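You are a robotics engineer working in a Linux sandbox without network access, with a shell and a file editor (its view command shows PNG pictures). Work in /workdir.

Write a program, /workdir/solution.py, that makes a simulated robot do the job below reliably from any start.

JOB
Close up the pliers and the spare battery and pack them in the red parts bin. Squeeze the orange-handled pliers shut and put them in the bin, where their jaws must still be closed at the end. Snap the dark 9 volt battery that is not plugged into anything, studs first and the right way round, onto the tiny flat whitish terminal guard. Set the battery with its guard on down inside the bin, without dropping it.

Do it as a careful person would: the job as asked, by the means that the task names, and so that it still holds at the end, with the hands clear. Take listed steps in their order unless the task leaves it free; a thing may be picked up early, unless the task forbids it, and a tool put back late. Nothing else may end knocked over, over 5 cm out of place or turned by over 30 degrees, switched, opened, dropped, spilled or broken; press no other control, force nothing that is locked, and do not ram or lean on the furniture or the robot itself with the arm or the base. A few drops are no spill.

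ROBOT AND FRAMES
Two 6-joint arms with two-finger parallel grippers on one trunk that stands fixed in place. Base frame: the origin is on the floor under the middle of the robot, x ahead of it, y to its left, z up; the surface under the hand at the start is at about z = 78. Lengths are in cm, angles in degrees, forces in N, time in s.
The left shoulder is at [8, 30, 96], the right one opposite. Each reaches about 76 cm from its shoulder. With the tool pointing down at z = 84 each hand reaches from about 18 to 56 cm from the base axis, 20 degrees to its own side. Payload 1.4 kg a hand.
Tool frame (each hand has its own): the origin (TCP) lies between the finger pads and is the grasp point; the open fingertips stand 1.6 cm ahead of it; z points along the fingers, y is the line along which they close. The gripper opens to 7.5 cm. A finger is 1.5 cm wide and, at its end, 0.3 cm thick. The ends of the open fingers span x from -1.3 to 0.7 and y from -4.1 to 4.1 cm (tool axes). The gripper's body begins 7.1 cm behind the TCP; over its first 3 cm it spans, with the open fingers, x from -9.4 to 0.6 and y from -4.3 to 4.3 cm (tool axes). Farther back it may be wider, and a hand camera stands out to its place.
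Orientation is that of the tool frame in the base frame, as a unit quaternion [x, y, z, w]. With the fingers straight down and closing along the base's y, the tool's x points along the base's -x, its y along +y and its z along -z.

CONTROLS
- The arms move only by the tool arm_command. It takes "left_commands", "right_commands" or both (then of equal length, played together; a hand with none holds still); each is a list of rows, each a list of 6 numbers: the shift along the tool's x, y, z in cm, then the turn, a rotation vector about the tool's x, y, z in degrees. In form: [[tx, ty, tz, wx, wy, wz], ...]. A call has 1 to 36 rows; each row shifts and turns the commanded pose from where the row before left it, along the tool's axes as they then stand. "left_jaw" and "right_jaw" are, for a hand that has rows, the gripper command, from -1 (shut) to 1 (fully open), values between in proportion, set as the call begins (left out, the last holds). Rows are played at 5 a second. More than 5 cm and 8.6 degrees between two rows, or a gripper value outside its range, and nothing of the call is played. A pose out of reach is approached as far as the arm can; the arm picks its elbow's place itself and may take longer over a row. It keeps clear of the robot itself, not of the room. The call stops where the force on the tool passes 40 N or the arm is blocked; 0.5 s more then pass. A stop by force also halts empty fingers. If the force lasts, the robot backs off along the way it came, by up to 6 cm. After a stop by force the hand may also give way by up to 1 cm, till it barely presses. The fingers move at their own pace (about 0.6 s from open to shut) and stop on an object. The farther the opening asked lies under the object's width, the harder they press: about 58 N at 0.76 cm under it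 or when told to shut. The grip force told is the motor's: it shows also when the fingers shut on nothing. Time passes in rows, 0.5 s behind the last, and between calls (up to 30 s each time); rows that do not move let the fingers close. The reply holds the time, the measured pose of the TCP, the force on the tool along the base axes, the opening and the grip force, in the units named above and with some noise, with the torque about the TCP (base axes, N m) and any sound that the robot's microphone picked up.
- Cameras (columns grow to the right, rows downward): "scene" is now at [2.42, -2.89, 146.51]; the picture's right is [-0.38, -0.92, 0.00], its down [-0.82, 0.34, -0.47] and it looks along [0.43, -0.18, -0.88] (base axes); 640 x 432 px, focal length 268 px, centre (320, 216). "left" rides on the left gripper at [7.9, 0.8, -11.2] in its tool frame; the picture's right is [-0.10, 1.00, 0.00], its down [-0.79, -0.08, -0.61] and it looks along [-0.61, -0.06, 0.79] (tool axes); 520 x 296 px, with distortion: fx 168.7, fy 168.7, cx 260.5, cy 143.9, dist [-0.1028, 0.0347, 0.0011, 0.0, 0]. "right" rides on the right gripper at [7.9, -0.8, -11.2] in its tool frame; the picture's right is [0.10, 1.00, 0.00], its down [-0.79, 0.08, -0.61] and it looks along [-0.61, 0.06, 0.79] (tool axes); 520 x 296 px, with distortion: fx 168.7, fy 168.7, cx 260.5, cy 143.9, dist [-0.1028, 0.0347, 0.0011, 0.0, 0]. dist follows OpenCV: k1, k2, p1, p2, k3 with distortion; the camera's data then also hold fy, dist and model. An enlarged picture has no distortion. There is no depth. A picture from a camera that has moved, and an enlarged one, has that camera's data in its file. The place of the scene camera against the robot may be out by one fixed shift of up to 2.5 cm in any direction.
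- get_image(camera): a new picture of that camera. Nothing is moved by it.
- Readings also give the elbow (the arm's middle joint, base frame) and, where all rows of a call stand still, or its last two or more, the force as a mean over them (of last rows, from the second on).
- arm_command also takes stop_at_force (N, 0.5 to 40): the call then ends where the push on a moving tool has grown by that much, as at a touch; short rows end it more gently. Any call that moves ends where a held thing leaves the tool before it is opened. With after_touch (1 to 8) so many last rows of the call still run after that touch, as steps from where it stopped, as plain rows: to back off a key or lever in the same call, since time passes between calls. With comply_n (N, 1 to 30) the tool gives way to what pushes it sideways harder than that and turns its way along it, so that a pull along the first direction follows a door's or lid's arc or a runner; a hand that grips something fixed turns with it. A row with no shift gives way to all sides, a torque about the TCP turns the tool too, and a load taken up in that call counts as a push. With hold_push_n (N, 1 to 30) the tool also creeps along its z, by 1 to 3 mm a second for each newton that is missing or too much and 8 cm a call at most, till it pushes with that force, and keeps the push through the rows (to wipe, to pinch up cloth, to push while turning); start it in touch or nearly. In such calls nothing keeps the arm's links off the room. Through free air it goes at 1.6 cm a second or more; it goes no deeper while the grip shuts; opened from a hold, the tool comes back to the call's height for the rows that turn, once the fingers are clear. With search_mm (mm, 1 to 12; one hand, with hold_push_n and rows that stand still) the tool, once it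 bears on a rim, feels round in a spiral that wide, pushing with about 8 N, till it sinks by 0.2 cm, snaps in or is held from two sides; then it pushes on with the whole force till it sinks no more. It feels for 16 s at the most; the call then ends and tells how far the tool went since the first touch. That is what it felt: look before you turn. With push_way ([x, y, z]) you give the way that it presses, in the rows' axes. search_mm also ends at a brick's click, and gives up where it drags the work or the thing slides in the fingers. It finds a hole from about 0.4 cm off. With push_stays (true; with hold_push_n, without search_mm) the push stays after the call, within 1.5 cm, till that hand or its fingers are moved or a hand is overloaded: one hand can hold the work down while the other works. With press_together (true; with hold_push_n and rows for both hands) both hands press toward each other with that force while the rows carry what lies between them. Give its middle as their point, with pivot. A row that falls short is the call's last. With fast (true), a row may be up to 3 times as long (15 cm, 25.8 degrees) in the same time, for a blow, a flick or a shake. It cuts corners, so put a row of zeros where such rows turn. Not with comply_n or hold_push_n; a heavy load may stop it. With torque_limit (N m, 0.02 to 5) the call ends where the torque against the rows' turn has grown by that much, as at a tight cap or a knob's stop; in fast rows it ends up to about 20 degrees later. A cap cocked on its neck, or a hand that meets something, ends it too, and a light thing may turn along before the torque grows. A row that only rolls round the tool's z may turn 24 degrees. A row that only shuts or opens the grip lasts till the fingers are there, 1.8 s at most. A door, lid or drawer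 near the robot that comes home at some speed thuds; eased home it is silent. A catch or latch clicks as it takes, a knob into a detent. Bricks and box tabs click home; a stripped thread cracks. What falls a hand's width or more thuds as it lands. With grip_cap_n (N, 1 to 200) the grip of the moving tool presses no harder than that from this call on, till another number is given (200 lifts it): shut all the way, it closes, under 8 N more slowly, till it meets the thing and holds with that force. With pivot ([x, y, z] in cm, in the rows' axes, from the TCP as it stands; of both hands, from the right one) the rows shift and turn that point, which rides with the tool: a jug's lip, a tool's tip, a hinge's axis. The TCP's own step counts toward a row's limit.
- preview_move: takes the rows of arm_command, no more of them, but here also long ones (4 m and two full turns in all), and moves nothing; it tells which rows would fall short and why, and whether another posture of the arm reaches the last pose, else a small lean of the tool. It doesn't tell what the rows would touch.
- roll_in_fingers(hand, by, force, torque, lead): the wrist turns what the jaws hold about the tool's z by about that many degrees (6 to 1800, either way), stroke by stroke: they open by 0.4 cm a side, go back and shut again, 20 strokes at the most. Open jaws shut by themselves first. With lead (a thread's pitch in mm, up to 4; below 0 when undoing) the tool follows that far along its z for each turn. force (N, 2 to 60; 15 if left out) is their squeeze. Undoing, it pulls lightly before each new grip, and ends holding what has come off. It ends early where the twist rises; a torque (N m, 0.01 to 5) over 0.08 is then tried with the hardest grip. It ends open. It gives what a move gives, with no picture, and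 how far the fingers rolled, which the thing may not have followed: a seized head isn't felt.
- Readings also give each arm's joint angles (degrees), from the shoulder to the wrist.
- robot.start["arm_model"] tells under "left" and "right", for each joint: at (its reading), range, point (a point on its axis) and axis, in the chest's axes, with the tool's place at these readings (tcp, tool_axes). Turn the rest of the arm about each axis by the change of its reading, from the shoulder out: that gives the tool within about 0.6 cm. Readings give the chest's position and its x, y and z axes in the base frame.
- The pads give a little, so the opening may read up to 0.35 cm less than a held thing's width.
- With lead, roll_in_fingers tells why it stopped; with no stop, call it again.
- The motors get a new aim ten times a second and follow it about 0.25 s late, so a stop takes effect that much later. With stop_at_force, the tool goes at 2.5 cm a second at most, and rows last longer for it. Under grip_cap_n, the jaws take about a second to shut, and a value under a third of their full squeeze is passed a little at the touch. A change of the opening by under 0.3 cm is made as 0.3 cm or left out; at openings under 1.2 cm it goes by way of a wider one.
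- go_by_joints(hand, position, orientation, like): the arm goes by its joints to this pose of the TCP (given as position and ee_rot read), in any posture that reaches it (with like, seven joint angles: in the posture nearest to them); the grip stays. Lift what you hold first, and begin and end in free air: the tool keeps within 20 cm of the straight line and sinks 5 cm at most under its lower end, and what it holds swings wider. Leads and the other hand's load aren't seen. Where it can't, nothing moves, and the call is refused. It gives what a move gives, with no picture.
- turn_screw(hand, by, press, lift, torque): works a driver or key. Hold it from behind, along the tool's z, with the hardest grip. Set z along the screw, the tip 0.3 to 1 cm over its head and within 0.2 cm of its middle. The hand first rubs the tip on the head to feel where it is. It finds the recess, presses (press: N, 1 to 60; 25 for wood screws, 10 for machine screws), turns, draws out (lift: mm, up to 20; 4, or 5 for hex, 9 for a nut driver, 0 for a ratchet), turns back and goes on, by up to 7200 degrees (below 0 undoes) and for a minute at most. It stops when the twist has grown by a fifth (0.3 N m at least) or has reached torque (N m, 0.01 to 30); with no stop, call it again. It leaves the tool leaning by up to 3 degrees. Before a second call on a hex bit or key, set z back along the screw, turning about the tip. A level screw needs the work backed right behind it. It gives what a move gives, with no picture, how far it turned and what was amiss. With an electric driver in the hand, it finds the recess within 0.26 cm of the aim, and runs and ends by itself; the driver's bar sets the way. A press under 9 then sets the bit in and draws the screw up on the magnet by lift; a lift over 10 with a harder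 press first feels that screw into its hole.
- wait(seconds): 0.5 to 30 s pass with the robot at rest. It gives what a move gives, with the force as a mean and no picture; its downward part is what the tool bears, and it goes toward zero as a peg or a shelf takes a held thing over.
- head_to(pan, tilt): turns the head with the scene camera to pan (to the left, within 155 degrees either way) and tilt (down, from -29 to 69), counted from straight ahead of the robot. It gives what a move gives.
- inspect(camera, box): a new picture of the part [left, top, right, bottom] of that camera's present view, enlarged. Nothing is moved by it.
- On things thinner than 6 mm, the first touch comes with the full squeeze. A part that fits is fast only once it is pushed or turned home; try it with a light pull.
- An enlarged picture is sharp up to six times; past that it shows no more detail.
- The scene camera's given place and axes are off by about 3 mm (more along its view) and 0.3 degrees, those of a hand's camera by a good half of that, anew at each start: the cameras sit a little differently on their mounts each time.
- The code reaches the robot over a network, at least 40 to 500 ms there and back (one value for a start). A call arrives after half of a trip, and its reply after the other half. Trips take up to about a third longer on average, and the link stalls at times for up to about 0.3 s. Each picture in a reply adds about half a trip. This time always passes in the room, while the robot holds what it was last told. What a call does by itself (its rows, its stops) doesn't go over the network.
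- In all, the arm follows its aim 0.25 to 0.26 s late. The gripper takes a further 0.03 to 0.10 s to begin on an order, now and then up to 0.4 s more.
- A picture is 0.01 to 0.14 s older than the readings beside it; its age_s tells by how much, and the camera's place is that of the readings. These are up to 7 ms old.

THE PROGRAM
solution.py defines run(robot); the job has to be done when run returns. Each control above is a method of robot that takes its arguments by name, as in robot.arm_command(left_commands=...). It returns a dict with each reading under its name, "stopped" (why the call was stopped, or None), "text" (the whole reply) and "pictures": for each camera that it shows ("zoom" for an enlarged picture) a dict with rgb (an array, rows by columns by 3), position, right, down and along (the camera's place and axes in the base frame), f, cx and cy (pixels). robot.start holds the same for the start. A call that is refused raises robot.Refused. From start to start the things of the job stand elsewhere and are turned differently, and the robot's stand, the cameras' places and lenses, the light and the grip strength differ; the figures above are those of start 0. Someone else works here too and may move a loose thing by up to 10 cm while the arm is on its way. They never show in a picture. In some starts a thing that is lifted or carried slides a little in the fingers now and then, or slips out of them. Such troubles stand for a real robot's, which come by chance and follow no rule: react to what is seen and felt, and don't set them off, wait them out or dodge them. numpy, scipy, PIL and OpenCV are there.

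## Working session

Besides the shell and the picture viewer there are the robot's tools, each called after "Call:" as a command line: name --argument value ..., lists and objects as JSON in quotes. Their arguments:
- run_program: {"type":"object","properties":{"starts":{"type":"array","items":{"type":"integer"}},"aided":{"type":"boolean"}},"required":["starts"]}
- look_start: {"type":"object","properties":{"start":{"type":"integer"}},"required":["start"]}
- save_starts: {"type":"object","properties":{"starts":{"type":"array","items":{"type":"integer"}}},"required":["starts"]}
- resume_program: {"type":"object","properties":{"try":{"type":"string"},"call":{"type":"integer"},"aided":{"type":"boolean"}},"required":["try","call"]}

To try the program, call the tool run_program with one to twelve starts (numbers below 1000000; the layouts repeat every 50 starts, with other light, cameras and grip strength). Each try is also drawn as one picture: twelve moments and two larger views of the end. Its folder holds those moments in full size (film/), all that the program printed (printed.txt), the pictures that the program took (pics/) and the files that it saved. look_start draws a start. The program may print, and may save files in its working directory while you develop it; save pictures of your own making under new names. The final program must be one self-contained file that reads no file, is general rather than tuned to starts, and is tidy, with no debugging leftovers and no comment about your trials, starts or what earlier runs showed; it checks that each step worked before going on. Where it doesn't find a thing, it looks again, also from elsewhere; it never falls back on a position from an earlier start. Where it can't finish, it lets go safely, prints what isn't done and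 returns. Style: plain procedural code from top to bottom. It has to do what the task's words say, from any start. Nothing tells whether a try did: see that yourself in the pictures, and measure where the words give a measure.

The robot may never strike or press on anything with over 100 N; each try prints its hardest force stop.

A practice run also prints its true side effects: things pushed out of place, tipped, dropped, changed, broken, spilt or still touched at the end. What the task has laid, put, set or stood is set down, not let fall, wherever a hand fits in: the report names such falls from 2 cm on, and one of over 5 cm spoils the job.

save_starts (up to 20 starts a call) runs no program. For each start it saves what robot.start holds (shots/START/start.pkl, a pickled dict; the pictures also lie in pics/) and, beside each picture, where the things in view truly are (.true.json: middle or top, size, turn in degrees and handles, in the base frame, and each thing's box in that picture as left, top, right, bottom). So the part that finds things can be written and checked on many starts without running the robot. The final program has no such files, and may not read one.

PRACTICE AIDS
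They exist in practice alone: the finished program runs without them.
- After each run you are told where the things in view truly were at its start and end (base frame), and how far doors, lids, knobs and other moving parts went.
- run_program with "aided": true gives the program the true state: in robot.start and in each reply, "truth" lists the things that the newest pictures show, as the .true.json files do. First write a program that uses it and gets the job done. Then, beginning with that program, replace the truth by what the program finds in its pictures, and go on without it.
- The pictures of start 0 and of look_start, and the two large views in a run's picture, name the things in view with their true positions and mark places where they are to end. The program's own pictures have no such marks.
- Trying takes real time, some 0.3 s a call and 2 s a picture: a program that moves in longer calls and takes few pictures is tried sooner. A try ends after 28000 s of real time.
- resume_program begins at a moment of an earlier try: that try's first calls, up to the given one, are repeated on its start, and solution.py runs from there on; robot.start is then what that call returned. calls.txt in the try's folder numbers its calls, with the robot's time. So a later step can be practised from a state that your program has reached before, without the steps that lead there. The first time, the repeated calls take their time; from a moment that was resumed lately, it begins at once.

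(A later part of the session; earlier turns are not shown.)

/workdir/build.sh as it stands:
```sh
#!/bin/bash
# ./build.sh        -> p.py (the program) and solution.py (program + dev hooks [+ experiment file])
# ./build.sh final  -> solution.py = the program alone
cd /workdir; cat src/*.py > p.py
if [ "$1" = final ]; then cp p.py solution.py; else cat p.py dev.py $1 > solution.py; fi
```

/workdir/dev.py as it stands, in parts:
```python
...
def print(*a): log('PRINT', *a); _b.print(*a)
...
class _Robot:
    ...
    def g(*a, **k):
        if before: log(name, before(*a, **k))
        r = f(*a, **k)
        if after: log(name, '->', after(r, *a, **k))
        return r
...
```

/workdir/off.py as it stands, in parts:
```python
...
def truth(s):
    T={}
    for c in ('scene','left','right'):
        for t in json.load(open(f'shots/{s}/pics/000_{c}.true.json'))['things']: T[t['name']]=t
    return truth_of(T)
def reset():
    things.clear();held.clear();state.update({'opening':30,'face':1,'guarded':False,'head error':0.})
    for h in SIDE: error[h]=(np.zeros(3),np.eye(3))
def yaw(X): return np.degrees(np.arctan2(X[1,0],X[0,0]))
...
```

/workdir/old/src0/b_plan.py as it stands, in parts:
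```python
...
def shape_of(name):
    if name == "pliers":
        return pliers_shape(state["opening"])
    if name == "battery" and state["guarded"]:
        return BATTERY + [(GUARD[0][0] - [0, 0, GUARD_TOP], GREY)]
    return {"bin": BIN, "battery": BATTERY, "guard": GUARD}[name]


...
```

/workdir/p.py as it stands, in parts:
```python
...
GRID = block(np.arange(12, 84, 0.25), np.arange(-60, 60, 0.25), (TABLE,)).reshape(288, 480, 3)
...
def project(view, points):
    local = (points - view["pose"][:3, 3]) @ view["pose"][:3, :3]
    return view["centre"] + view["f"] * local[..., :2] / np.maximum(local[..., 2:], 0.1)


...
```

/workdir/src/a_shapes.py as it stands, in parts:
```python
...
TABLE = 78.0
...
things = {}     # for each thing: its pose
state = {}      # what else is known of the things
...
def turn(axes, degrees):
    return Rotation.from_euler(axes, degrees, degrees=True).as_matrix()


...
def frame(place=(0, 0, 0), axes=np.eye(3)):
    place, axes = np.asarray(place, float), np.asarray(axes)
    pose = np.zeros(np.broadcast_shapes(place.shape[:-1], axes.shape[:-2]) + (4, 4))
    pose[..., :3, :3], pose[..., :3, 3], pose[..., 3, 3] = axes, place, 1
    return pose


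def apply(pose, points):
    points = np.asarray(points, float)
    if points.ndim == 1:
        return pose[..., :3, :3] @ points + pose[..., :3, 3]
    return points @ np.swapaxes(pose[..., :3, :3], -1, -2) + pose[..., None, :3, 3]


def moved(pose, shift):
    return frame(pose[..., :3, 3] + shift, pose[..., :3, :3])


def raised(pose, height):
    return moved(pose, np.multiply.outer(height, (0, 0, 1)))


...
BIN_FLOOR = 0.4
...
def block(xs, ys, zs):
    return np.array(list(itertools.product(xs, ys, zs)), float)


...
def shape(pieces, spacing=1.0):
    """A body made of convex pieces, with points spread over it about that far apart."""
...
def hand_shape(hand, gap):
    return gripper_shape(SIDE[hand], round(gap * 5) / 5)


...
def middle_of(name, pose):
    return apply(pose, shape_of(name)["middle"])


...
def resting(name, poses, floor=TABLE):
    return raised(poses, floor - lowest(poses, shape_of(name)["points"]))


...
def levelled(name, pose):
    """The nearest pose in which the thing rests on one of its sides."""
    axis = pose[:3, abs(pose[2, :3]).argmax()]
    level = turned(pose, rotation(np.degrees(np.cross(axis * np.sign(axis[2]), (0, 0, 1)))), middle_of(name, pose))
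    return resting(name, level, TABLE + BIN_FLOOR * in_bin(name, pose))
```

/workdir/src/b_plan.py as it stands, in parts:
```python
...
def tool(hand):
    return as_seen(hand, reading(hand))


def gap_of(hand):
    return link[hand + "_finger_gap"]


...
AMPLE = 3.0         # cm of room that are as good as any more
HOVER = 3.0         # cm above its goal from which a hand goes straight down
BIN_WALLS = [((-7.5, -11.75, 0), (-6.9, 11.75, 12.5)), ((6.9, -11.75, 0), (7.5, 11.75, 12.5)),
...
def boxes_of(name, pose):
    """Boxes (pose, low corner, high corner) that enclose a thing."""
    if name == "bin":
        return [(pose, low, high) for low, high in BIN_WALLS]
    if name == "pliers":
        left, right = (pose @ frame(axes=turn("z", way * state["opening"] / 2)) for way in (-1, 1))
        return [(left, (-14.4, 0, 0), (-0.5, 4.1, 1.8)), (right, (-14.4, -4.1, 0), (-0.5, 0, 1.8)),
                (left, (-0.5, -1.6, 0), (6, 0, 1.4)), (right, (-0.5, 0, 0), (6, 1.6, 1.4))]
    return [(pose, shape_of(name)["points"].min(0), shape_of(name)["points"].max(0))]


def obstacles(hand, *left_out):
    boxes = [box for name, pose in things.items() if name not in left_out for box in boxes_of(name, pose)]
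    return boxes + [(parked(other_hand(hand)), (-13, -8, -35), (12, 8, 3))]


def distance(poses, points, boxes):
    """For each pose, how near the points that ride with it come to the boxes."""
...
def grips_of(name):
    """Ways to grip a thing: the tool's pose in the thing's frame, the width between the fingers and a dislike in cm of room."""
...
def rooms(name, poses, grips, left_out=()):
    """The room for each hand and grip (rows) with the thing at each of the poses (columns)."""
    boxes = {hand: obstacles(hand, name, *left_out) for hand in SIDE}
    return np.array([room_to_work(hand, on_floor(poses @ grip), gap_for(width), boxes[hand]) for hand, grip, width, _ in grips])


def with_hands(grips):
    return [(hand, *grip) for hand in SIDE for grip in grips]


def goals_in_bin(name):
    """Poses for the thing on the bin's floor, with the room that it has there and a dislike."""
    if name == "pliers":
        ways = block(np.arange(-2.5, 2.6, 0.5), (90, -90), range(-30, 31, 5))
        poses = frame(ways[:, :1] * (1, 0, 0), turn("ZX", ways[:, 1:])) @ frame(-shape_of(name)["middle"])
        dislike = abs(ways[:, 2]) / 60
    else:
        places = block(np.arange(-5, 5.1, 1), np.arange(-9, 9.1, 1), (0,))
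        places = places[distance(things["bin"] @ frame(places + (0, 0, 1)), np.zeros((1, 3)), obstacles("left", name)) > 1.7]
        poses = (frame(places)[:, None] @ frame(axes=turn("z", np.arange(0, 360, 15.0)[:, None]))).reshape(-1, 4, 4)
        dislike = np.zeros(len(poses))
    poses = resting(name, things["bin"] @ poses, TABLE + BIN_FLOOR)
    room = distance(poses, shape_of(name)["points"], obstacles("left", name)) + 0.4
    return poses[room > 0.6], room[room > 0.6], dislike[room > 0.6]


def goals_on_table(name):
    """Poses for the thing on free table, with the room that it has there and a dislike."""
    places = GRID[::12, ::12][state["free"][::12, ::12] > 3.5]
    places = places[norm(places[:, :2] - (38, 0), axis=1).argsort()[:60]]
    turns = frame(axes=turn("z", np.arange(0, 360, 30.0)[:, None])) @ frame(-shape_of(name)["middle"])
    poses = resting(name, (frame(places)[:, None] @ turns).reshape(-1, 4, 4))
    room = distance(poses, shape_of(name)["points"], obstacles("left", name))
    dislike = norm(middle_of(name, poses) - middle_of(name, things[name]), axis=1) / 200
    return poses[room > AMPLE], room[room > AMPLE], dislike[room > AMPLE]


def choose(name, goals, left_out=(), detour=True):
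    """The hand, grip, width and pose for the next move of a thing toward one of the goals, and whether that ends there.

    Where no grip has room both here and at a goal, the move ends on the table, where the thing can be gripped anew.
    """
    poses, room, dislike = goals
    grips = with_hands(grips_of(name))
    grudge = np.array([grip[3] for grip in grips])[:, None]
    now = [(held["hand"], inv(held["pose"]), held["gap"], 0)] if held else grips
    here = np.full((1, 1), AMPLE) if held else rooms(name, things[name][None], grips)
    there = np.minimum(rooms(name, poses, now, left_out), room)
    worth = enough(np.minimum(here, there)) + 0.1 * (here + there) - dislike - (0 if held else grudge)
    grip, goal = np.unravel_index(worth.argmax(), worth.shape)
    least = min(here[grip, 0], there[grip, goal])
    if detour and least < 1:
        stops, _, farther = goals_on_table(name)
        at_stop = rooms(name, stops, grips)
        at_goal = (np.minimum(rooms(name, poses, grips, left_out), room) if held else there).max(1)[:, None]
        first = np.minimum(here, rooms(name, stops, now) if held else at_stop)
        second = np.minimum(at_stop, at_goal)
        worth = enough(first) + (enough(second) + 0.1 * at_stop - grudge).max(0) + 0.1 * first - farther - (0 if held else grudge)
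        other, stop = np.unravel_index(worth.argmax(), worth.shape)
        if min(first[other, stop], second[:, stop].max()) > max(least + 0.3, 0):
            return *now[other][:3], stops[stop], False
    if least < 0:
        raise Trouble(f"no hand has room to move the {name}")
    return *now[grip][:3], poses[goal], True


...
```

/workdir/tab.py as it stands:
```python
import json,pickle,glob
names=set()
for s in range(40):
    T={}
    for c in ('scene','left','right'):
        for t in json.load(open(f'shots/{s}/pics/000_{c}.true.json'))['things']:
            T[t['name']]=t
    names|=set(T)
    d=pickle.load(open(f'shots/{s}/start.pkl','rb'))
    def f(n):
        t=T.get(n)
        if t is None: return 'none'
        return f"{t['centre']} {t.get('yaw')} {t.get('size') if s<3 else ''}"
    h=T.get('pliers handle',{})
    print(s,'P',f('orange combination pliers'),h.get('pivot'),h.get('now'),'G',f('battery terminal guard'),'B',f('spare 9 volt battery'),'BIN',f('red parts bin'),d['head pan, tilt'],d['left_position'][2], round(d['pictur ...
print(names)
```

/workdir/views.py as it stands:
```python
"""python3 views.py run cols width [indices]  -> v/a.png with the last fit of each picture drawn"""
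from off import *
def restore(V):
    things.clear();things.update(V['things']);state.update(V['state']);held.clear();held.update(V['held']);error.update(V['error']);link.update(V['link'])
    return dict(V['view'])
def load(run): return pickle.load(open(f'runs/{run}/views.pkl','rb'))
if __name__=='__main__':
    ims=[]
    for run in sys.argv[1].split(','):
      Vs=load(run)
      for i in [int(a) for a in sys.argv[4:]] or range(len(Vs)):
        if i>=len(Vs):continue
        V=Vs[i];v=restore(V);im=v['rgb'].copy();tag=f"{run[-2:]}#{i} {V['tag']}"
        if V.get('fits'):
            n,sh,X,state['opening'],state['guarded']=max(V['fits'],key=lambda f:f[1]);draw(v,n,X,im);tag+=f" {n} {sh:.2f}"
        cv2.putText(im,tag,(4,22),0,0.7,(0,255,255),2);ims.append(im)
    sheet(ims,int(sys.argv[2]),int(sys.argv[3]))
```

```bash
cd /workdir && python3 views.py 013_start32 3 520 0 1 2 3 4 5 7 8 9 && python3 tab.py | head -50
```

```text
0 P [32.5, -18.9, 78.9] -66.0 [20.3, 5.8, 1.8] [33.0, -23.3, 78.9] 30.0 G [35.0, 15.4, 78.3] 137.0 [3.0, 2.0, 0.6] B [48.0, 20.0, 80.3] -90.0 [2.6, 1.7, 4.6] BIN [50.0, -7.0, 84.2] 0.0 [15.0, 23.5, 12.5] [-22.4, 62.1] 88.54 268 168.7
1 P [36.5, -14.1, 78.9] -100.0 [20.3, 5.8, 1.8] [34.5, -18.1, 78.9] 30.0 G [41.7, 16.2, 78.3] 106.0 [3.0, 2.0, 0.6] B [53.0, 20.0, 80.3] -90.0 [2.6, 1.7, 4.6] BIN [52.6, -3.9, 84.2] 180.0 [15.0, 23.5, 12.5] [-5.4, 60.6] 88.55 324 168.7
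2 P [34.8, -15.1, 78.9] -32.0 [20.3, 5.8, 1.8] [37.7, -18.4, 78.9] 30.0 G [48.8, 21.9, 78.3] -33.0 [3.0, 2.0, 0.6] B [53.0, 25.0, 80.3] -90.0 [2.6, 1.7, 4.6] BIN [55.0, -2.0, 84.2] 0.0 [15.0, 23.5, 12.5] [-19.1, 50.6] 88.55 252 168.7
3 P [36.8, -23.0, 78.9] -86.0  [35.8, -27.3, 78.9] 30.0 G [48.4, -1.7, 78.3] 179.0  B [58.0, 15.0, 80.3] -90.0  BIN [59.6, -6.5, 84.2] 3.0  [-21.0, 47.4] 88.51 255 168.7
4 P [42.8, -25.1, 78.9] -108.0  [40.3, -28.8, 78.9] 30.0 G [46.6, -2.2, 78.3] -14.0  B [58.0, 15.0, 80.3] -90.0  BIN [59.6, -13.8, 84.2] 0.0  [-9.4, 47.7] 88.55 264 168.7
5 P [48.9, -28.1, 78.9] -150.0  [44.6, -29.1, 78.9] 30.0 G [44.9, 9.8, 78.3] 46.0  B [58.0, 20.0, 80.3] -90.0  BIN [59.5, -4.9, 84.2] 8.0  [1.4, 58.9] 88.73 255 168.7
6 P [38.0, -33.5, 78.9] -104.0  [35.8, -37.3, 78.9] 30.0 G [26.3, 9.6, 78.3] -159.0  B [48.0, 15.0, 80.3] -90.0  BIN [50.0, -9.5, 84.2] 178.0  [0.2, 64.5] 88.59 242 168.7
7 P [39.0, -17.2, 78.9] -106.0  [36.6, -20.9, 78.9] 30.0 G [44.0, 10.8, 78.3] -63.0  B [53.0, 20.0, 80.3] -90.0  BIN [55.0, -7.0, 84.2] 0.0  [-20.2, 65.6] 88.57 276 168.7
8 P [35.1, -16.3, 78.9] -46.0  [37.1, -20.2, 78.9] 30.0 G [36.7, 6.4, 78.3] -52.0  B [53.0, 20.0, 80.3] -90.0  BIN [54.3, -3.4, 84.2] -4.0  [-22.9, 61.9] 88.5 278 168.7
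9 P [35.7, -19.0, 78.9] -30.0  [38.7, -22.2, 78.9] 30.0 G [38.2, 7.2, 78.3] -5.0  B [53.0, 20.0, 80.3] -90.0  BIN [55.0, -7.0, 84.2] 0.0  [-12.9, 64.1] 88.58 251 168.7
10 P [38.4, -23.9, 78.9] -122.0  [35.1, -26.8, 78.9] 30.0 G [41.5, 14.8, 78.3] 60.0  B [58.0, 20.0, 80.3] -90.0  BIN [60.0, -7.0, 84.2] 0.0  [-12.4, 60.4] 88.59 309 168.7
11 P [41.2, -11.4, 78.9] -82.0  [40.5, -15.8, 78.9] 30.0 G [60.1, 12.5, 78.3] 157.0  B [63.0, 20.0, 80.3] -90.0  BIN [65.0, -7.0, 84.2] 0.0  [-3.5, 62.0] 88.48 251 168.7
12 P [37.0, -22.7, 78.9] -79.0  [36.6, -27.1, 78.9] 30.0 G [36.8, 5.4, 78.3] -140.0  B [53.0, 20.0, 80.3] -90.0  BIN [53.4, -11.2, 84.2] 178.0  [2.4, 58.6] 88.6 303 168.7
13 P [38.4, -17.1, 78.9] -70.0  [38.6, -21.5, 78.9] 30.0 G [42.5, 7.8, 78.3] 4.0  B [53.0, 15.0, 80.3] -90.0  BIN [55.0, -12.0, 84.2] 0.0  [-10.5, 55.5] 88.55 300 168.7
14 P [43.2, -13.1, 78.9] -98.0  [41.3, -17.1, 78.9] 30.0 G [38.5, 16.9, 78.3] 139.0  B [58.0, 20.0, 80.3] -90.0  BIN [60.0, -7.0, 84.2] 0.0  [-9.6, 61.9] 88.49 271 168.7
15 P [32.0, -17.8, 78.9] -135.0  [28.1, -19.9, 78.9] 30.0 G [44.5, 12.1, 78.3] 9.0  B [48.0, 20.0, 80.3] -90.0  BIN [50.0, -7.0, 84.2] 0.0  [-6.6, 67.5] 88.54 251 168.7
16 P [31.4, -13.5, 78.9] -43.0  [33.6, -17.3, 78.9] 30.0 G [34.0, 9.9, 78.3] 1.0  B [48.0, 20.0, 80.3] -90.0  BIN [50.0, -7.0, 84.2] 0.0  [-21.7, 60.4] 88.55 301 168.7
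17 P [34.3, -11.9, 78.9] -96.0  [32.6, -16.0, 78.9] 30.0 G [38.1, 3.5, 78.3] 115.0  B [53.0, 20.0, 80.3] -90.0  BIN [55.0, -7.0, 84.2] 0.0  [16.6, 57.5] 89.08 284 168.7
18 P [35.3, -14.1, 78.9] -93.0  [33.8, -18.3, 78.9] 30.0 G [39.6, 14.5, 78.3] -145.0  B [53.0, 20.0, 80.3] -90.0  BIN [54.1, -3.7, 84.2] -6.0  [-2.6, 63.5] 88.47 296 168.7
19 P [41.3, -15.8, 78.9] -90.0  [40.0, -20.0, 78.9] 30.0 G [34.7, 15.6, 78.3] -22.0  B [53.0, 20.0, 80.3] -90.0  BIN [55.3, -6.2, 84.2] 3.0  [6.1, 57.2] 88.5 315 168.7
20 P [34.4, -26.6, 78.9] -63.0  [35.2, -31.0, 78.9] 30.0 G [39.5, 7.0, 78.3] 180.0  B [53.0, 15.0, 80.3] -90.0  BIN [55.9, -11.7, 84.2] 180.0  [-26.6, 64.9] 88.47 284 168.7
21 P [33.4, -13.6, 78.9] -76.0  [33.1, -18.0, 78.9] 30.0 G [46.3, 16.8, 78.3] 8.0  B [53.0, 20.0, 80.3] -90.0  BIN [55.0, -7.0, 84.2] 0.0  [-6.9, 53.1] 88.52 246 168.7
22 P [37.4, -15.5, 78.9] -95.0  [35.8, -19.6, 78.9] 30.0 G [43.0, 4.3, 78.3] 51.0  B [53.0, 20.0, 80.3] -90.0  BIN [55.0, -7.0, 84.2] 0.0  [-19.1, 64.4] 88.56 301 168.7
23 P [39.4, -20.3, 78.9] -71.0  [39.6, -24.7, 78.9] 30.0 G [49.5, 8.2, 78.3] -129.0  B [58.0, 25.0, 80.3] -90.0  BIN [60.0, -2.0, 84.2] 0.0  [-16.6, 59.2] 88.52 315 168.7
24 P [40.6, -22.8, 78.9] -160.0  [36.2, -23.0, 78.9] 30.0 G [56.3, 9.4, 78.3] -151.0  B [58.0, 15.0, 80.3] -90.0  BIN [60.0, -12.0, 84.2] 0.0  [-4.3, 60.4] 88.55 331 168.7
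25 P [41.3, -11.4, 78.9] -90.0  [40.1, -15.7, 78.9] 30.0 G [38.1, 15.7, 78.3] 11.0  B [58.0, 25.0, 80.3] -90.0  BIN [57.7, -0.8, 84.2] 173.0  [15.1, 63.8] 88.55 274 168.7
26 P [38.4, -14.6, 78.9] -69.0  [38.8, -19.0, 78.9] 30.0 G [42.8, 13.2, 78.3] 42.0  B [58.0, 25.0, 80.3] -90.0  BIN [60.0, -2.0, 84.2] 0.0  [-1.5, 50.2] 88.55 282 168.7
27 P [39.2, -19.8, 78.9] -72.0  [39.3, -24.2, 78.9] 30.0 G [45.7, 20.3, 78.3] 36.0  B [53.0, 25.0, 80.3] -90.0  BIN [55.0, -2.0, 84.2] 0.0  [-6.2, 54.4] 88.61 289 168.7
28 P [42.0, -10.9, 78.9] -83.0  [41.3, -15.3, 78.9] 30.0 G [52.5, 18.5, 78.3] -153.0  B [58.0, 20.0, 80.3] -90.0  BIN [59.7, -1.8, 84.2] 172.0  [-21.9, 58.5] 88.56 283 168.7
29 P [41.4, -12.5, 78.9] -97.0  [39.7, -16.6, 78.9] 30.0 G [53.8, 11.8, 78.3] -54.0  B [58.0, 20.0, 80.3] -90.0  BIN [59.1, -4.3, 84.2] 10.0  [-3.8, 50.8] 88.56 270 168.7
30 P [39.5, -28.8, 78.9] -74.0  [39.5, -33.2, 78.9] 30.0 G [37.4, 11.9, 78.3] 56.0  B [58.0, 15.0, 80.3] -90.0  BIN [60.0, -12.0, 84.2] 0.0  [-20.2, 59.4] 88.43 250 168.7
31 P [35.4, -8.0, 78.9] -48.0  [37.3, -12.0, 78.9] 30.0 G [40.0, 15.1, 78.3] -157.0  B [53.0, 25.0, 80.3] -90.0  BIN [54.8, 10.3, 84.2] 0.0  [-1.6, 59.8] 88.68 317 168.7
32 P [33.1, -21.3, 78.9] -101.0  [31.1, -25.2, 78.9] 30.0 G [37.1, 5.9, 78.3] -77.0  B [48.0, 15.0, 80.3] -90.0  BIN [47.3, -10.6, 84.2] 0.0  [-17.8, 68.8] 89.13 260 168.7
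33 P [38.1, -19.4, 78.9] -79.0  [37.7, -23.8, 78.9] 30.0 G [52.8, 12.0, 78.3] -41.0  B [58.0, 20.0, 80.3] -90.0  BIN [59.0, -8.6, 84.2] 6.0  [-21.5, 48.5] 88.59 257 168.7
34 P [28.9, -28.5, 78.9] -128.0  [25.3, -31.1, 78.9] 30.0 G [37.0, 0.4, 78.3] -167.0  B [48.0, 15.0, 80.3] -90.0  BIN [49.1, -15.3, 84.2] -170.0  [-3.7, 59.8] 88.53 311 168.7
35 P [39.5, -7.2, 78.9] -90.0  [38.2, -11.4, 78.9] 30.0 G [48.4, 15.9, 78.3] -157.0  B [53.0, 25.0, 80.3] -90.0  BIN [55.0, -2.0, 84.2] 0.0  [6.0, 51.9] 88.57 259 168.7
36 P [35.2, -7.7, 78.9] -38.0  [37.7, -11.3, 78.9] 30.0 G [41.7, 7.3, 78.3] -134.0  B [53.0, 25.0, 80.3] -90.0  BIN [55.0, -2.0, 84.2] 0.0  [23.4, 57.4] 88.52 246 168.7
37 P [42.4, -13.6, 78.9] -67.0  [42.9, -18.0, 78.9] 30.0 G [58.0, 12.2, 78.3] 144.0  B [63.0, 20.0, 80.3] -90.0  BIN [63.9, -8.0, 84.2] 176.0  [9.5, 50.7] 88.52 309 168.7
38 P [35.4, -10.1, 78.9] -45.0  [37.5, -14.0, 78.9] 30.0 G [42.3, 4.2, 78.3] 91.0  B [53.0, 20.0, 80.3] -90.0  BIN [55.0, -7.0, 84.2] 0.0  [5.0, 64.7] 88.52 253 168.7
39 P [34.3, -9.7, 78.9] -116.0  [31.3, -13.0, 78.9] 30.0 G [46.1, 12.1, 78.3] -6.0  B [53.0, 25.0, 80.3] -90.0  BIN [55.0, -2.0, 84.2] 0.0  [-11.5, 52.0] 89.16 252 168.7
{'white switch second rocker', 'pliers handle', 'tall blue housing', 'cream surface socket', 'orange combination pliers', 'short red wire', 'white switch first rocker', 'single-stripped blue lead', 'white switch third rocker', 'light blue cable', 'red parts bin', 'clear-handled screwdriver', 'white triple switch', 'spare 9 volt battery', 'single-stripped white lead', 'white triple socket', 'dark blue cable', 'dark red cable', 'white cable', 'battery terminal guard'}
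```

View /workdir/v/a.png

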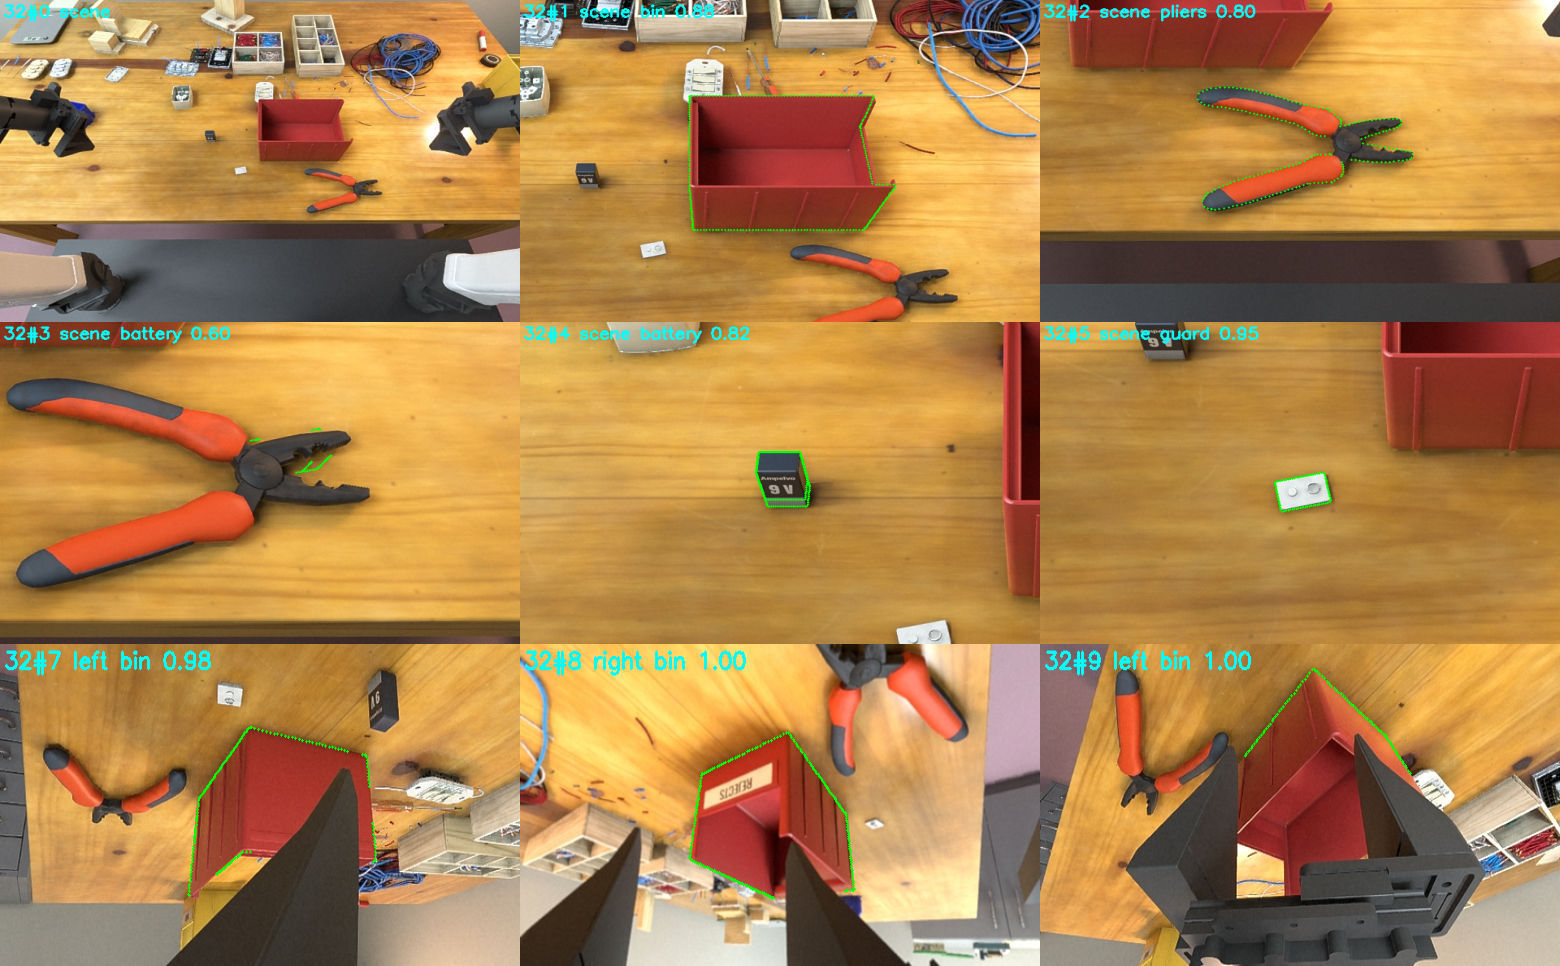

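View /workdir/start0/pics/000_scene.png

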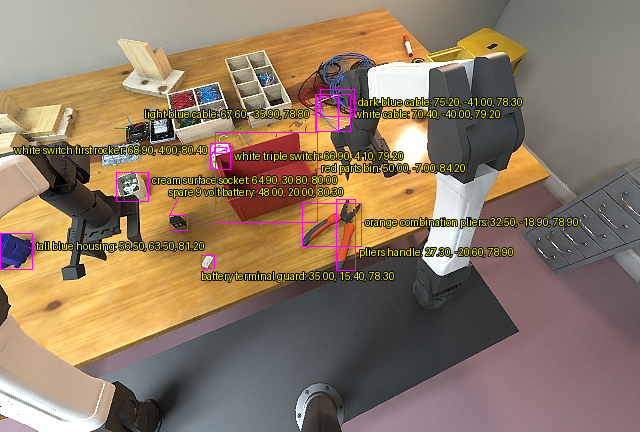

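```bash
cd /workdir && cat > t7.py <<'EOF'
from views import *
Vs=load('013_start32')
V=Vs[9];v=restore(V)
im=cv2.resize(v['rgb'],None,fx=2.5,fy=2.5,interpolation=cv2.INTER_CUBIC)
im=(255*(im/255.)**0.6).astype('u1')
def wire(v,im,h,k):
    for part in hand_shape(h,gap_of(h))['pieces']:
        P=apply(tool(h),part['edges'][:,0])
        ok=((P-v['pose'][:3,3])@v['pose'][:3,2])>1
        for u in project(v,P[ok])*k: cv2.circle(im,(int(u[0]),int(u[1])),2,(0,255,0),-1)
wire(v,im,'left',2.5)
cv2.imwrite('v/a.png',im[...,::-1])
print(v['f'],v['centre'])
EOF
python3 t7.py; ls runs; ls runs/008_start9 runs/008_start9/pics | head -60
```

```text
236.0 [253.9 118.7]
002_start1
004_start0
005_start1
006_start16
006_start8
007_start9
008_start9
009_start9
010_start12
011_start8
012_start2
012_start28
012_start31
012_start6
013_start32
runs/008_start9:
calls.txt
data.pkl
film
film.png
pics
printed.txt
solution.py

runs/008_start9/pics:
000_left.json
000_left.png
000_right.json
000_right.png
000_scene.json
000_scene.png
002_scene.json
002_scene.png
007_right.json
007_right.png
010_zoom.json
010_zoom.png
014_zoom.json
014_zoom.png
017_zoom.json
017_zoom.png
021_zoom.json
021_zoom.png
024_zoom.json
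024_zoom.png
031_left.json
031_left.png
032_zoom.json
032_zoom.png
036_zoom.json
036_zoom.png
039_zoom.json
039_zoom.png
041_zoom.json
041_zoom.png
043_zoom.json
043_zoom.png
```

View /workdir/v/a.png

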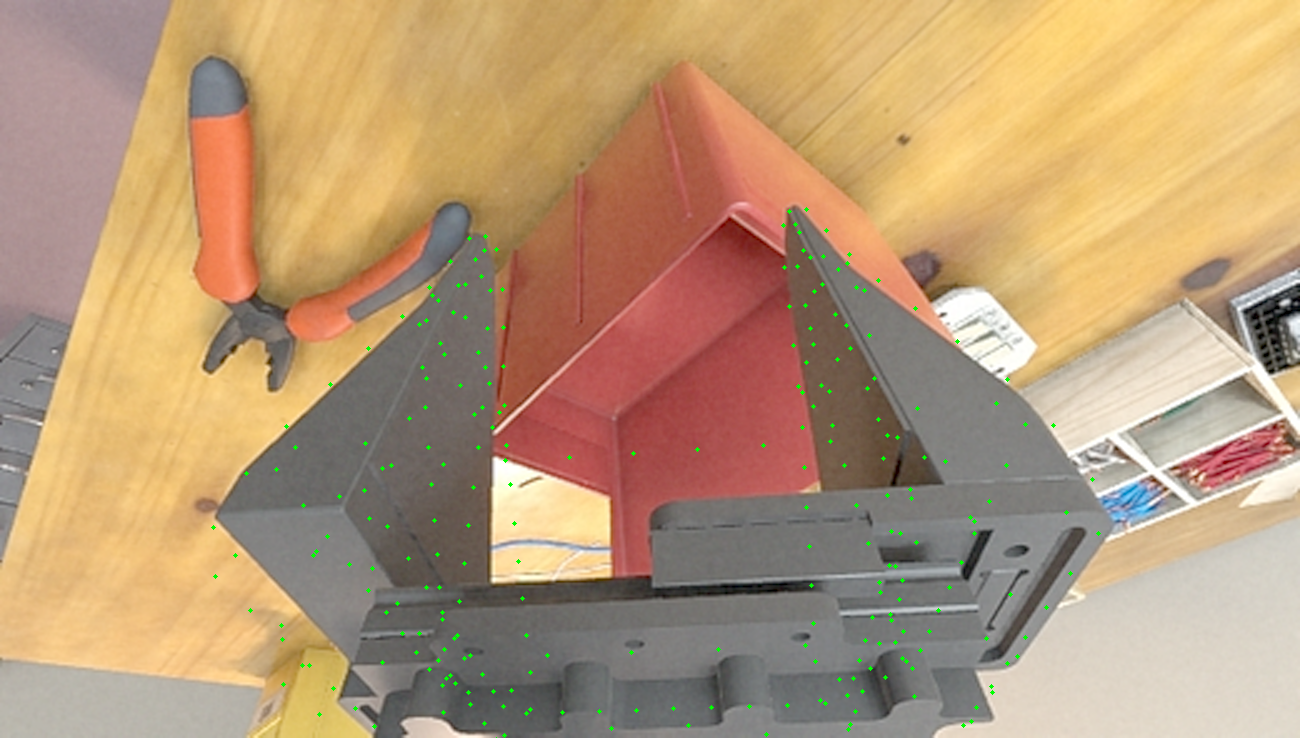

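```bash
cd /workdir && python3 - <<'EOF'
import re
s=open('src/b_plan.py').read()
s=s.replace("HOVER = 3.0 ","HOVER = 4.0 ")
old=s[s.index('    if name == "pliers":\n        left, right'):s.index('    return [(pose, shape_of(name)["points"].min(0)')]
new='''    if name == "pliers":
        boxes = []
        for side, length, width in ((state["face"], 14.4, 4.2), (-state["face"], 15.4, 3.0)):
            half = pose @ frame(axes=turn("z", -side * state["opening"] / 2))
            for corners in (block((-length, -0.5), (0, side * width), (0, 1.8)), block((-0.5, 6), (0, -side * 1.6), (0, 1.4))):
                boxes.append((half, corners.min(0), corners.max(0)))
        return boxes
'''
s=s.replace(old,new)
old=s[s.index('def goals_in_bin'):s.index('def choose')]
new='''def goals_in_bin(name):
    """Poses for the thing on the bin's floor, with the room that it has there and a dislike."""
    points = shape_of(name)["points"]
    if name == "pliers":
        ways = block(np.arange(-2, 2.1, 0.4), np.add.outer((90, -90), range(-9, 10, 3)).ravel(), range(-30, 31, 6))
        poses = frame(axes=turn("ZX", ways[:, 1:]))
        along = apply(poses, points)[..., 1]
        poses = moved(poses, np.c_[ways[:, 0], -(along.min(1) + along.max(1)) / 2, 0 * ways[:, 0]])
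        dislike = abs(ways[:, 2]) / 100
    else:
        places = block(np.arange(-5, 5.1, 1), np.arange(-9, 9.1, 1), (0,))
        places = places[distance(things["bin"] @ frame(places + (0, 0, 1)), np.zeros((1, 3)), obstacles("left", name)) > 1.7]
        poses = (frame(places)[:, None] @ frame(axes=turn("z", np.arange(0, 360, 15.0)[:, None]))).reshape(-1, 4, 4)
        dislike = np.zeros(len(poses))
    poses = resting(name, things["bin"] @ poses, TABLE + BIN_FLOOR)
    room = distance(poses, points, obstacles("left", name)) + 0.4
    return poses[room > 0.6], room[room > 0.6], dislike[room > 0.6]


def free_around(points):
    """How much free table there is around the places under the points."""
    cells = np.clip(np.round((points[..., :2] - GRID[0, 0, :2]) * 4).astype(int), 0, np.array(GRID.shape[:2]) - 1)
    return state["free"][cells[..., 0], cells[..., 1]]


def goals_on_table(name):
    """Poses for the thing on free table, with the room that it has there and a dislike."""
    places = GRID[::12, ::12][state["free"][::12, ::12] > 3.5]
    places = places[norm(places[:, :2] - (38, 0), axis=1).argsort()[:80]]
    turns = frame(axes=turn("z", np.arange(0, 360, 30.0)[:, None])) @ frame(-shape_of(name)["middle"])
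    poses = resting(name, (frame(places)[:, None] @ turns).reshape(-1, 4, 4))
    poses = poses[free_around(apply(poses, shape_of(name)["points"])).min(1) > 1]
    room = distance(poses, shape_of(name)["points"], obstacles("left", name))
    dislike = norm(middle_of(name, poses) - middle_of(name, things[name]), axis=1) / 200
    return poses[room > 2], room[room > 2], dislike[room > 2]


'''
s=s.replace(old,new)
open('src/b_plan.py','w').write(s)
EOF
cat t6.py | head -60; ./build.sh
```

```text
from views import *
ims=[];reset()
for run in ('012_start2','012_start28','012_start6','012_start31'):
    V=load(run)[-3];v=restore(V);W=truth_of(V['T']);X=moved(W['pliers'],things['bin'][:3,3]-W['bin'][:3,3]);state['opening']=30
    sh,Y=fit(v,'pliers',X,(3,3,.3,.5,.5,8));print(sh,*difference(X,Y));ims.append(draw(v,'pliers',Y))
sheet(ims,2,780)
for h in SIDE: print(joints(h,parked(h)))
```

```bash
cd /workdir && cat > t8.py <<'EOF'
from off import *
def setup(s):
    reset();things.update(truth(s));bx=round((things['battery'][0,3]+2))
    m=(GRID[...,0]>bx-27)&(GRID[...,0]<bx+8)
    state['free']=cv2.distanceTransform(m.astype('u1'),cv2.DIST_L2,5)/4
def desc(X):
    L=inv(things['bin'])@X
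    return f"{L[:2,3]} y{yaw(L):.0f} t{np.degrees(np.arccos(min(L[2,2],1))):.0f}"
def bring(name,goals,left_out=()):
    out=''
    for k in range(3):
        t=time.time()
        try:h,g,w,goal,final=choose(name,goals(),left_out)
        except Trouble as e: return out+' FAIL '+str(e)
        G=[(h,g,w,0)]
        here=rooms(name,things[name][None],G)[0,0];there=rooms(name,goal[None],G,left_out)[0,0]
        own=distance(goal,shape_of(name)['points'],obstacles('left',name,*left_out))[0]
        out+=f" | {h[0]} w{w} p{np.degrees(np.arccos(-g[2,2])):.0f} {here:.1f}/{there:.1f}/{own:.1f} {desc(goal)} {time.time()-t:.0f}s"
        things[name]=goal
        if final:return out
    return out+' LOOP'
if __name__=='__main__':
  for s in range(int(sys.argv[1]),int(sys.argv[2])):
    setup(s)
    G=with_hands(grips_of('jaws'));r=rooms('pliers',things['pliers'][None],G)[:,0]
    line=f"{s} jaws {r.max():.1f}"
    state['opening']=0
    line+=' P'+bring('pliers',lambda:goals_in_bin('pliers'))
    things['pliers']=levelled('pliers',things['pliers'])
    line+='\n     S'+bring('battery',lambda:(raised(things['guard'],0.6)[None],np.array([3.]),np.zeros(1)),('guard',))
    things.pop('guard');state['guarded']=True
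    line+='\n     B'+bring('battery',lambda:goals_in_bin('battery'))
    print(line,flush=True)
EOF
export OMP_NUM_THREADS=1 OPENBLAS_NUM_THREADS=1; (python3 t8.py 0 20 > o1.txt 2>&1 &  python3 t8.py 20 40 > o2.txt 2>&1; wait); cat o1.txt o2.txt
```

```text
0 jaws 3.0 P | r w6.5 p0 3.0/0.8/0.7 [ 0.  -4.4] y-90 t0 0s
     S | l w2.6 p10 3.0/2.9/6.0 [-15.   22.4] y137 t0 0s
     B | l w2.6 p20 3.0/3.0/6.0 [-20.  19.] y0 t0 1s | r w2.6 p10 3.0/0.6/1.4 [-4. -7.] y-90 t0 1s
1 jaws 3.0 P | l w6.5 p30 3.0/0.6/0.7 [-1.2  4.3] y93 t6 0s
     S | l w1.7 p20 1.5/2.1/6.0 [ 10.9 -20.1] y-74 t0 0s
     B | l w2.6 p20 3.0/3.0/6.0 [ 19.6 -12.9] y-180 t0 1s | r w2.6 p10 3.0/0.6/0.8 [ 4. -1.] y90 t0 1s
2 jaws 2.2 P | r w6.5 p30 3.0/0.6/0.6 [1.2 4.4] y87 t6 0s
     S | l w2.6 p20 2.9/3.0/6.0 [-6.2 23.9] y-33 t0 0s
     B FAIL no hand has room to move the battery
3 jaws 3.0 P | r w6.5 p30 2.0/0.6/0.2 [ 1.2 -4.5] y-99 t12 0s
     S | l w2.6 p30 3.0/3.0/6.0 [-7.5 21.9] y177 t0 1s | l w1.7 p40 3.0/0.4/2.1 [-10.9   5.4] y176 t0 1s
     B FAIL no hand has room to move the battery
4 jaws 3.0 P | r w6.5 p0 3.0/0.7/0.7 [ 1.6 -4.4] y-90 t12 0s
     S | l w2.6 p30 3.0/3.0/6.0 [-5.6 25.8] y-90 t0 1s | l w1.7 p40 3.0/2.2/4.1 [-13.   11.6] y-14 t0 0s
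     B | r w2.6 p20 0.9/0.9/0.6 [-2. -6.] y-90 t0 1s
5 jaws 3.0 P | r w6.5 p20 3.0/0.3/0.6 [ 1.6 -4.5] y-96 t18 0s
     S | l w2.6 p20 3.0/3.0/6.0 [-14.6  22.1] y142 t0 0s | l w2.6 p40 3.0/3.0/6.0 [-12.4  16.6] y38 t0 0s
     B FAIL no hand has room to move the battery
6 jaws 3.0 P | r w6.5 p0 3.0/0.8/0.7 [ 0.  -4.4] y-90 t0 0s
     S | l w2.6 p20 3.0/3.0/6.0 [ 24.4 -18.3] y23 t0 0s
     B | r w2.6 p10 3.0/0.6/1.4 [ 4. -7.] y-90 t0 1s
7 jaws 3.0 P | r w6.5 p10 3.0/0.8/0.7 [0.  4.4] y90 t0 0s
     S | l w2.6 p20 3.0/2.6/5.7 [-11.   17.8] y-63 t0 0s
     B FAIL no hand has room to move the battery
8 jaws 3.0 P | r w6.5 p30 3.0/0.8/0.7 [0.  4.4] y90 t0 0s
     S | l w2.6 p30 3.0/3.0/6.0 [-18.2   8.5] y-48 t0 0s
     B FAIL no hand has room to move the battery
9 jaws 0.5 P | r w6.5 p30 3.0/0.8/0.7 [0.  4.4] y90 t0 0s
     S | l w1.7 p30 3.0/3.0/6.0 [-16.8  14.2] y-5 t0 0s
     B FAIL no hand has room to move the battery
10 jaws 3.0 P | r w6.5 p30 3.0/0.6/0.2 [ 1.2 -4.5] y-99 t12 0s
     S | l w2.6 p20 3.0/3.0/6.0 [-12.  22.] y150 t0 0s | l w2.6 p20 3.0/3.0/6.0 [-18.5  21.8] y60 t0 0s
     B FAIL no hand has room to move the battery
11 jaws 3.0 P FAIL no hand has room to move the pliers
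     S | l w2.6 p30 3.0/3.0/6.0 [-11.  22.] y180 t0 1s | l w1.7 p40 3.0/3.0/6.0 [-4.9 19.5] y157 t0 0s
     B | l w1.7 p40 3.0/3.0/6.0 [-14.  19.] y120 t0 1s | r w2.6 p40 3.0/0.6/3.6 [ 0. -6.] y90 t0 1s
12 jaws 3.0 P | r w6.5 p0 3.0/0.8/0.7 [ 0.  -4.4] y-90 t0 0s
     S | l w2.6 p30 3.0/3.0/6.0 [ 17.2 -16. ] y42 t0 0s
     B | r w1.7 p10 3.0/0.6/0.9 [ 4. -6.] y-0 t0 1s
13 jaws 2.8 P | r w6.5 p0 3.0/0.8/0.7 [0.  4.4] y90 t0 0s
     S | l w1.7 p20 3.0/3.0/6.0 [-12.5  19.8] y4 t0 0s
     B FAIL no hand has room to move the battery
14 jaws 3.0 P | r w6.5 p30 3.0/0.6/0.2 [ 1.2 -4.5] y-99 t12 0s
     S | l w2.6 p20 3.0/3.0/6.0 [-12.  22.] y150 t0 1s | l w2.6 p20 3.0/3.0/6.0 [-21.5  23.9] y139 t0 0s
     B FAIL no hand has room to move the battery
15 jaws 3.0 P | r w6.5 p10 3.0/0.8/0.7 [ 0.  -4.4] y-90 t0 0s
     S | l w1.7 p20 3.0/2.7/6.0 [-5.5 19.1] y9 t0 0s
     B | l w2.6 p40 3.0/3.0/6.0 [-17.  16.] y0 t0 1s | r w2.6 p10 3.0/0.6/1.4 [-4. -7.] y-90 t0 1s
16 jaws -0.2 P | r w6.5 p20 3.0/0.8/0.7 [0.  4.4] y90 t0 0s
     S | l w1.7 p30 3.0/3.0/6.0 [-16.   16.9] y1 t0 0s
     B FAIL no hand has room to move the battery
17 jaws 3.0 P | r w6.5 p10 3.0/0.8/0.7 [0.  4.4] y90 t0 0s
     S | l w1.7 p10 3.0/2.0/6.0 [-16.9  10.5] y115 t0 0s
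     B FAIL no hand has room to move the battery
18 jaws 3.0 P | r w6.5 p30 3.0/0.8/0.7 [ 0.  -4.4] y-90 t0 0s
     S | l w2.6 p30 3.0/3.0/6.0 [-16.3  16.6] y-139 t0 0s
     B | l w2.6 p30 3.0/3.0/6.0 [-16.1   8.1] y-174 t0 1s | r w2.6 p10 3.0/0.6/1.4 [-4. -7.] y90 t0 1s
19 jaws 3.0 P | r w6.5 p0 2.5/0.7/0.7 [ 0.8 -4.4] y-90 t6 0s
     S | l w2.6 p20 3.0/3.0/6.0 [-19.4  22.8] y-25 t0 0s
     B | l w2.6 p20 3.0/3.0/6.0 [-21.5  16.4] y147 t0 1s | r w2.6 p10 3.0/0.9/0.7 [-3. -6.] y90 t0 1s
20 jaws 3.0 P | r w6.5 p0 3.0/0.5/0.7 [-0.8  4.4] y90 t6 0s
     S | l w2.6 p20 3.0/3.0/6.0 [ 16.4 -18.7] y0 t0 0s
     B | r w2.6 p10 1.7/0.6/0.7 [ 4. -3.] y-90 t0 1s
21 jaws 3.0 P | r w6.5 p10 3.0/0.8/0.7 [0.  4.4] y90 t0 0s
     S | l w1.7 p20 3.0/3.0/6.0 [-8.7 23.8] y8 t0 0s
     B FAIL no hand has room to move the battery
22 jaws 3.0 P | r w6.5 p10 3.0/0.8/0.7 [0.  4.4] y90 t0 0s
     S | l w2.6 p20 3.0/3.0/6.0 [-10.  22.] y150 t0 1s | l w2.6 p40 3.0/0.7/3.1 [-12.   11.3] y51 t0 1s
     B FAIL no hand has room to move the battery
23 jaws 3.0 P | r w6.5 p10 3.0/0.3/0.6 [ 2.  -4.4] y-93 t18 0s
     S FAIL no hand has room to move the battery
     B FAIL no hand has room to move the battery
24 jaws 3.0 P | r w6.5 p30 3.0/0.6/0.2 [ 1.2 -4.5] y-99 t12 0s
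     S | l w2.6 p30 2.5/3.0/6.0 [-3.7 21.4] y-151 t0 0s
     B FAIL no hand has room to move the battery
25 jaws 3.0 P | r w6.5 p0 3.0/3.0/6.0 [17.3  9. ] y-83 t0 0s | l w6.5 p30 3.0/0.4/0.8 [-2.  -4.2] y-81 t18 0s
     S | l w2.6 p20 3.0/3.0/6.0 [ 14.5 -14.1] y-23 t0 0s | l w2.6 p20 3.0/3.0/6.0 [ 21.5 -14. ] y-162 t0 0s
     B | l w2.6 p20 3.0/0.0/1.5 [ 3. -7.] y-90 t0 1s
26 jaws 3.0 P | r w6.5 p10 3.0/0.3/0.6 [ 2.  -4.4] y-93 t18 0s
     S | l w2.6 p20 3.0/3.0/6.0 [-21.  20.] y150 t0 0s | l w2.6 p30 3.0/3.0/6.0 [-17.2  15.2] y42 t0 0s
     B FAIL no hand has room to move the battery
27 jaws 3.0 P | r w6.5 p10 3.0/0.6/0.7 [0.8 4.4] y90 t6 0s
     S | l w1.7 p20 3.0/3.0/6.0 [-9.3 22.3] y36 t0 0s
     B FAIL no hand has room to move the battery
28 jaws 3.0 P | r w6.5 p0 3.0/0.0/0.8 [-2.  -4.3] y-81 t24 0s
     S | l w2.6 p40 3.0/3.0/6.0 [ 10.  -19.1] y35 t0 0s
     B FAIL no hand has room to move the battery
29 jaws 3.0 P | r w6.5 p10 3.0/0.4/0.7 [2.  4.4] y90 t18 0s
     S | l w2.6 p20 3.0/3.0/6.0 [-7.1 23.9] y-100 t0 1s | l w1.7 p40 3.0/0.8/3.5 [-2.4 16.8] y-64 t0 1s
     B FAIL no hand has room to move the battery
30 jaws 3.0 P | r w6.5 p10 2.0/0.6/0.6 [2.  4.4] y87 t12 0s
     S | l w2.6 p30 3.0/3.0/6.0 [-12.  27.] y-30 t0 1s | l w2.6 p20 3.0/3.0/6.0 [-22.6  23.9] y56 t0 0s
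     B FAIL no hand has room to move the battery
31 jaws 3.0 P | l w6.5 p10 3.0/0.6/0.7 [0.8 4.4] y90 t6 0s
     S | l w1.7 p10 0.5/3.0/6.0 [-21.8   4.7] y180 t0 1s | l w1.7 p40 3.0/3.0/5.8 [-14.8   4.8] y-157 t0 0s
     B FAIL no hand has room to move the battery
32 jaws 3.0 P | r w6.5 p0 2.8/0.8/0.7 [ 0.  -4.4] y-90 t0 0s
     S | l w1.7 p40 3.0/2.2/4.0 [-10.2  16.5] y-77 t0 0s
     B | r w2.6 p10 0.8/0.6/1.4 [-4. -7.] y-90 t0 1s
33 jaws 3.0 P | r w6.5 p0 3.0/0.5/0.7 [2.  4.3] y93 t18 0s
     S | l w2.6 p20 3.0/3.0/6.0 [-4.  21.1] y-47 t0 0s
     B FAIL no hand has room to move the battery
34 jaws 3.0 P | r w6.5 p0 3.0/0.8/0.7 [ 0.  -4.4] y-90 t0 1s
     S | l w2.6 p40 3.0/2.8/5.0 [  9.2 -17.6] y3 t0 0s
     B | r w2.6 p10 0.6/0.6/1.4 [ 4. -7.] y-90 t0 1s
35 jaws 3.0 P | r w6.5 p10 3.0/0.6/0.7 [0.8 4.4] y90 t6 0s
     S | l w2.6 p40 3.0/2.4/4.9 [-6.6 17.9] y-157 t0 0s
     B | l w1.7 p20 1.0/0.0/0.6 [-3.  6.] y180 t0 1s
36 jaws 0.8 P | r w6.5 p30 3.0/0.6/0.6 [1.2 4.4] y87 t6 0s
     S | l w1.7 p10 3.0/1.0/4.3 [-13.3   9.3] y-134 t0 0s
     B | l w1.7 p20 0.0/0.0/0.9 [-3.  6.] y0 t0 1s
37 jaws 3.0 P FAIL no hand has room to move the pliers
     S | l w2.6 p30 3.0/3.0/6.0 [ 14.7 -25. ] y4 t0 0s | l w1.7 p40 3.0/3.0/6.0 [  7.3 -19.7] y-32 t0 0s
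     B | l w1.7 p40 3.0/3.0/6.0 [ 14.3 -19.1] y-56 t0 1s | r w2.6 p40 3.0/0.6/5.9 [-0. -1.] y-90 t0 1s
38 jaws 0.9 P | r w6.5 p10 2.6/0.8/0.7 [0.  4.4] y90 t0 0s
     S | l w2.6 p20 3.0/3.0/6.0 [-10.  22.] y150 t0 1s | l w2.6 p40 3.0/2.1/4.3 [-12.7  11.2] y91 t0 0s
     B FAIL no hand has room to move the battery
39 jaws 3.0 P | r w6.5 p10 3.0/0.6/0.7 [0.8 4.4] y90 t6 0s
     S FAIL no hand has room to move the battery
     B FAIL no hand has room to move the battery
```

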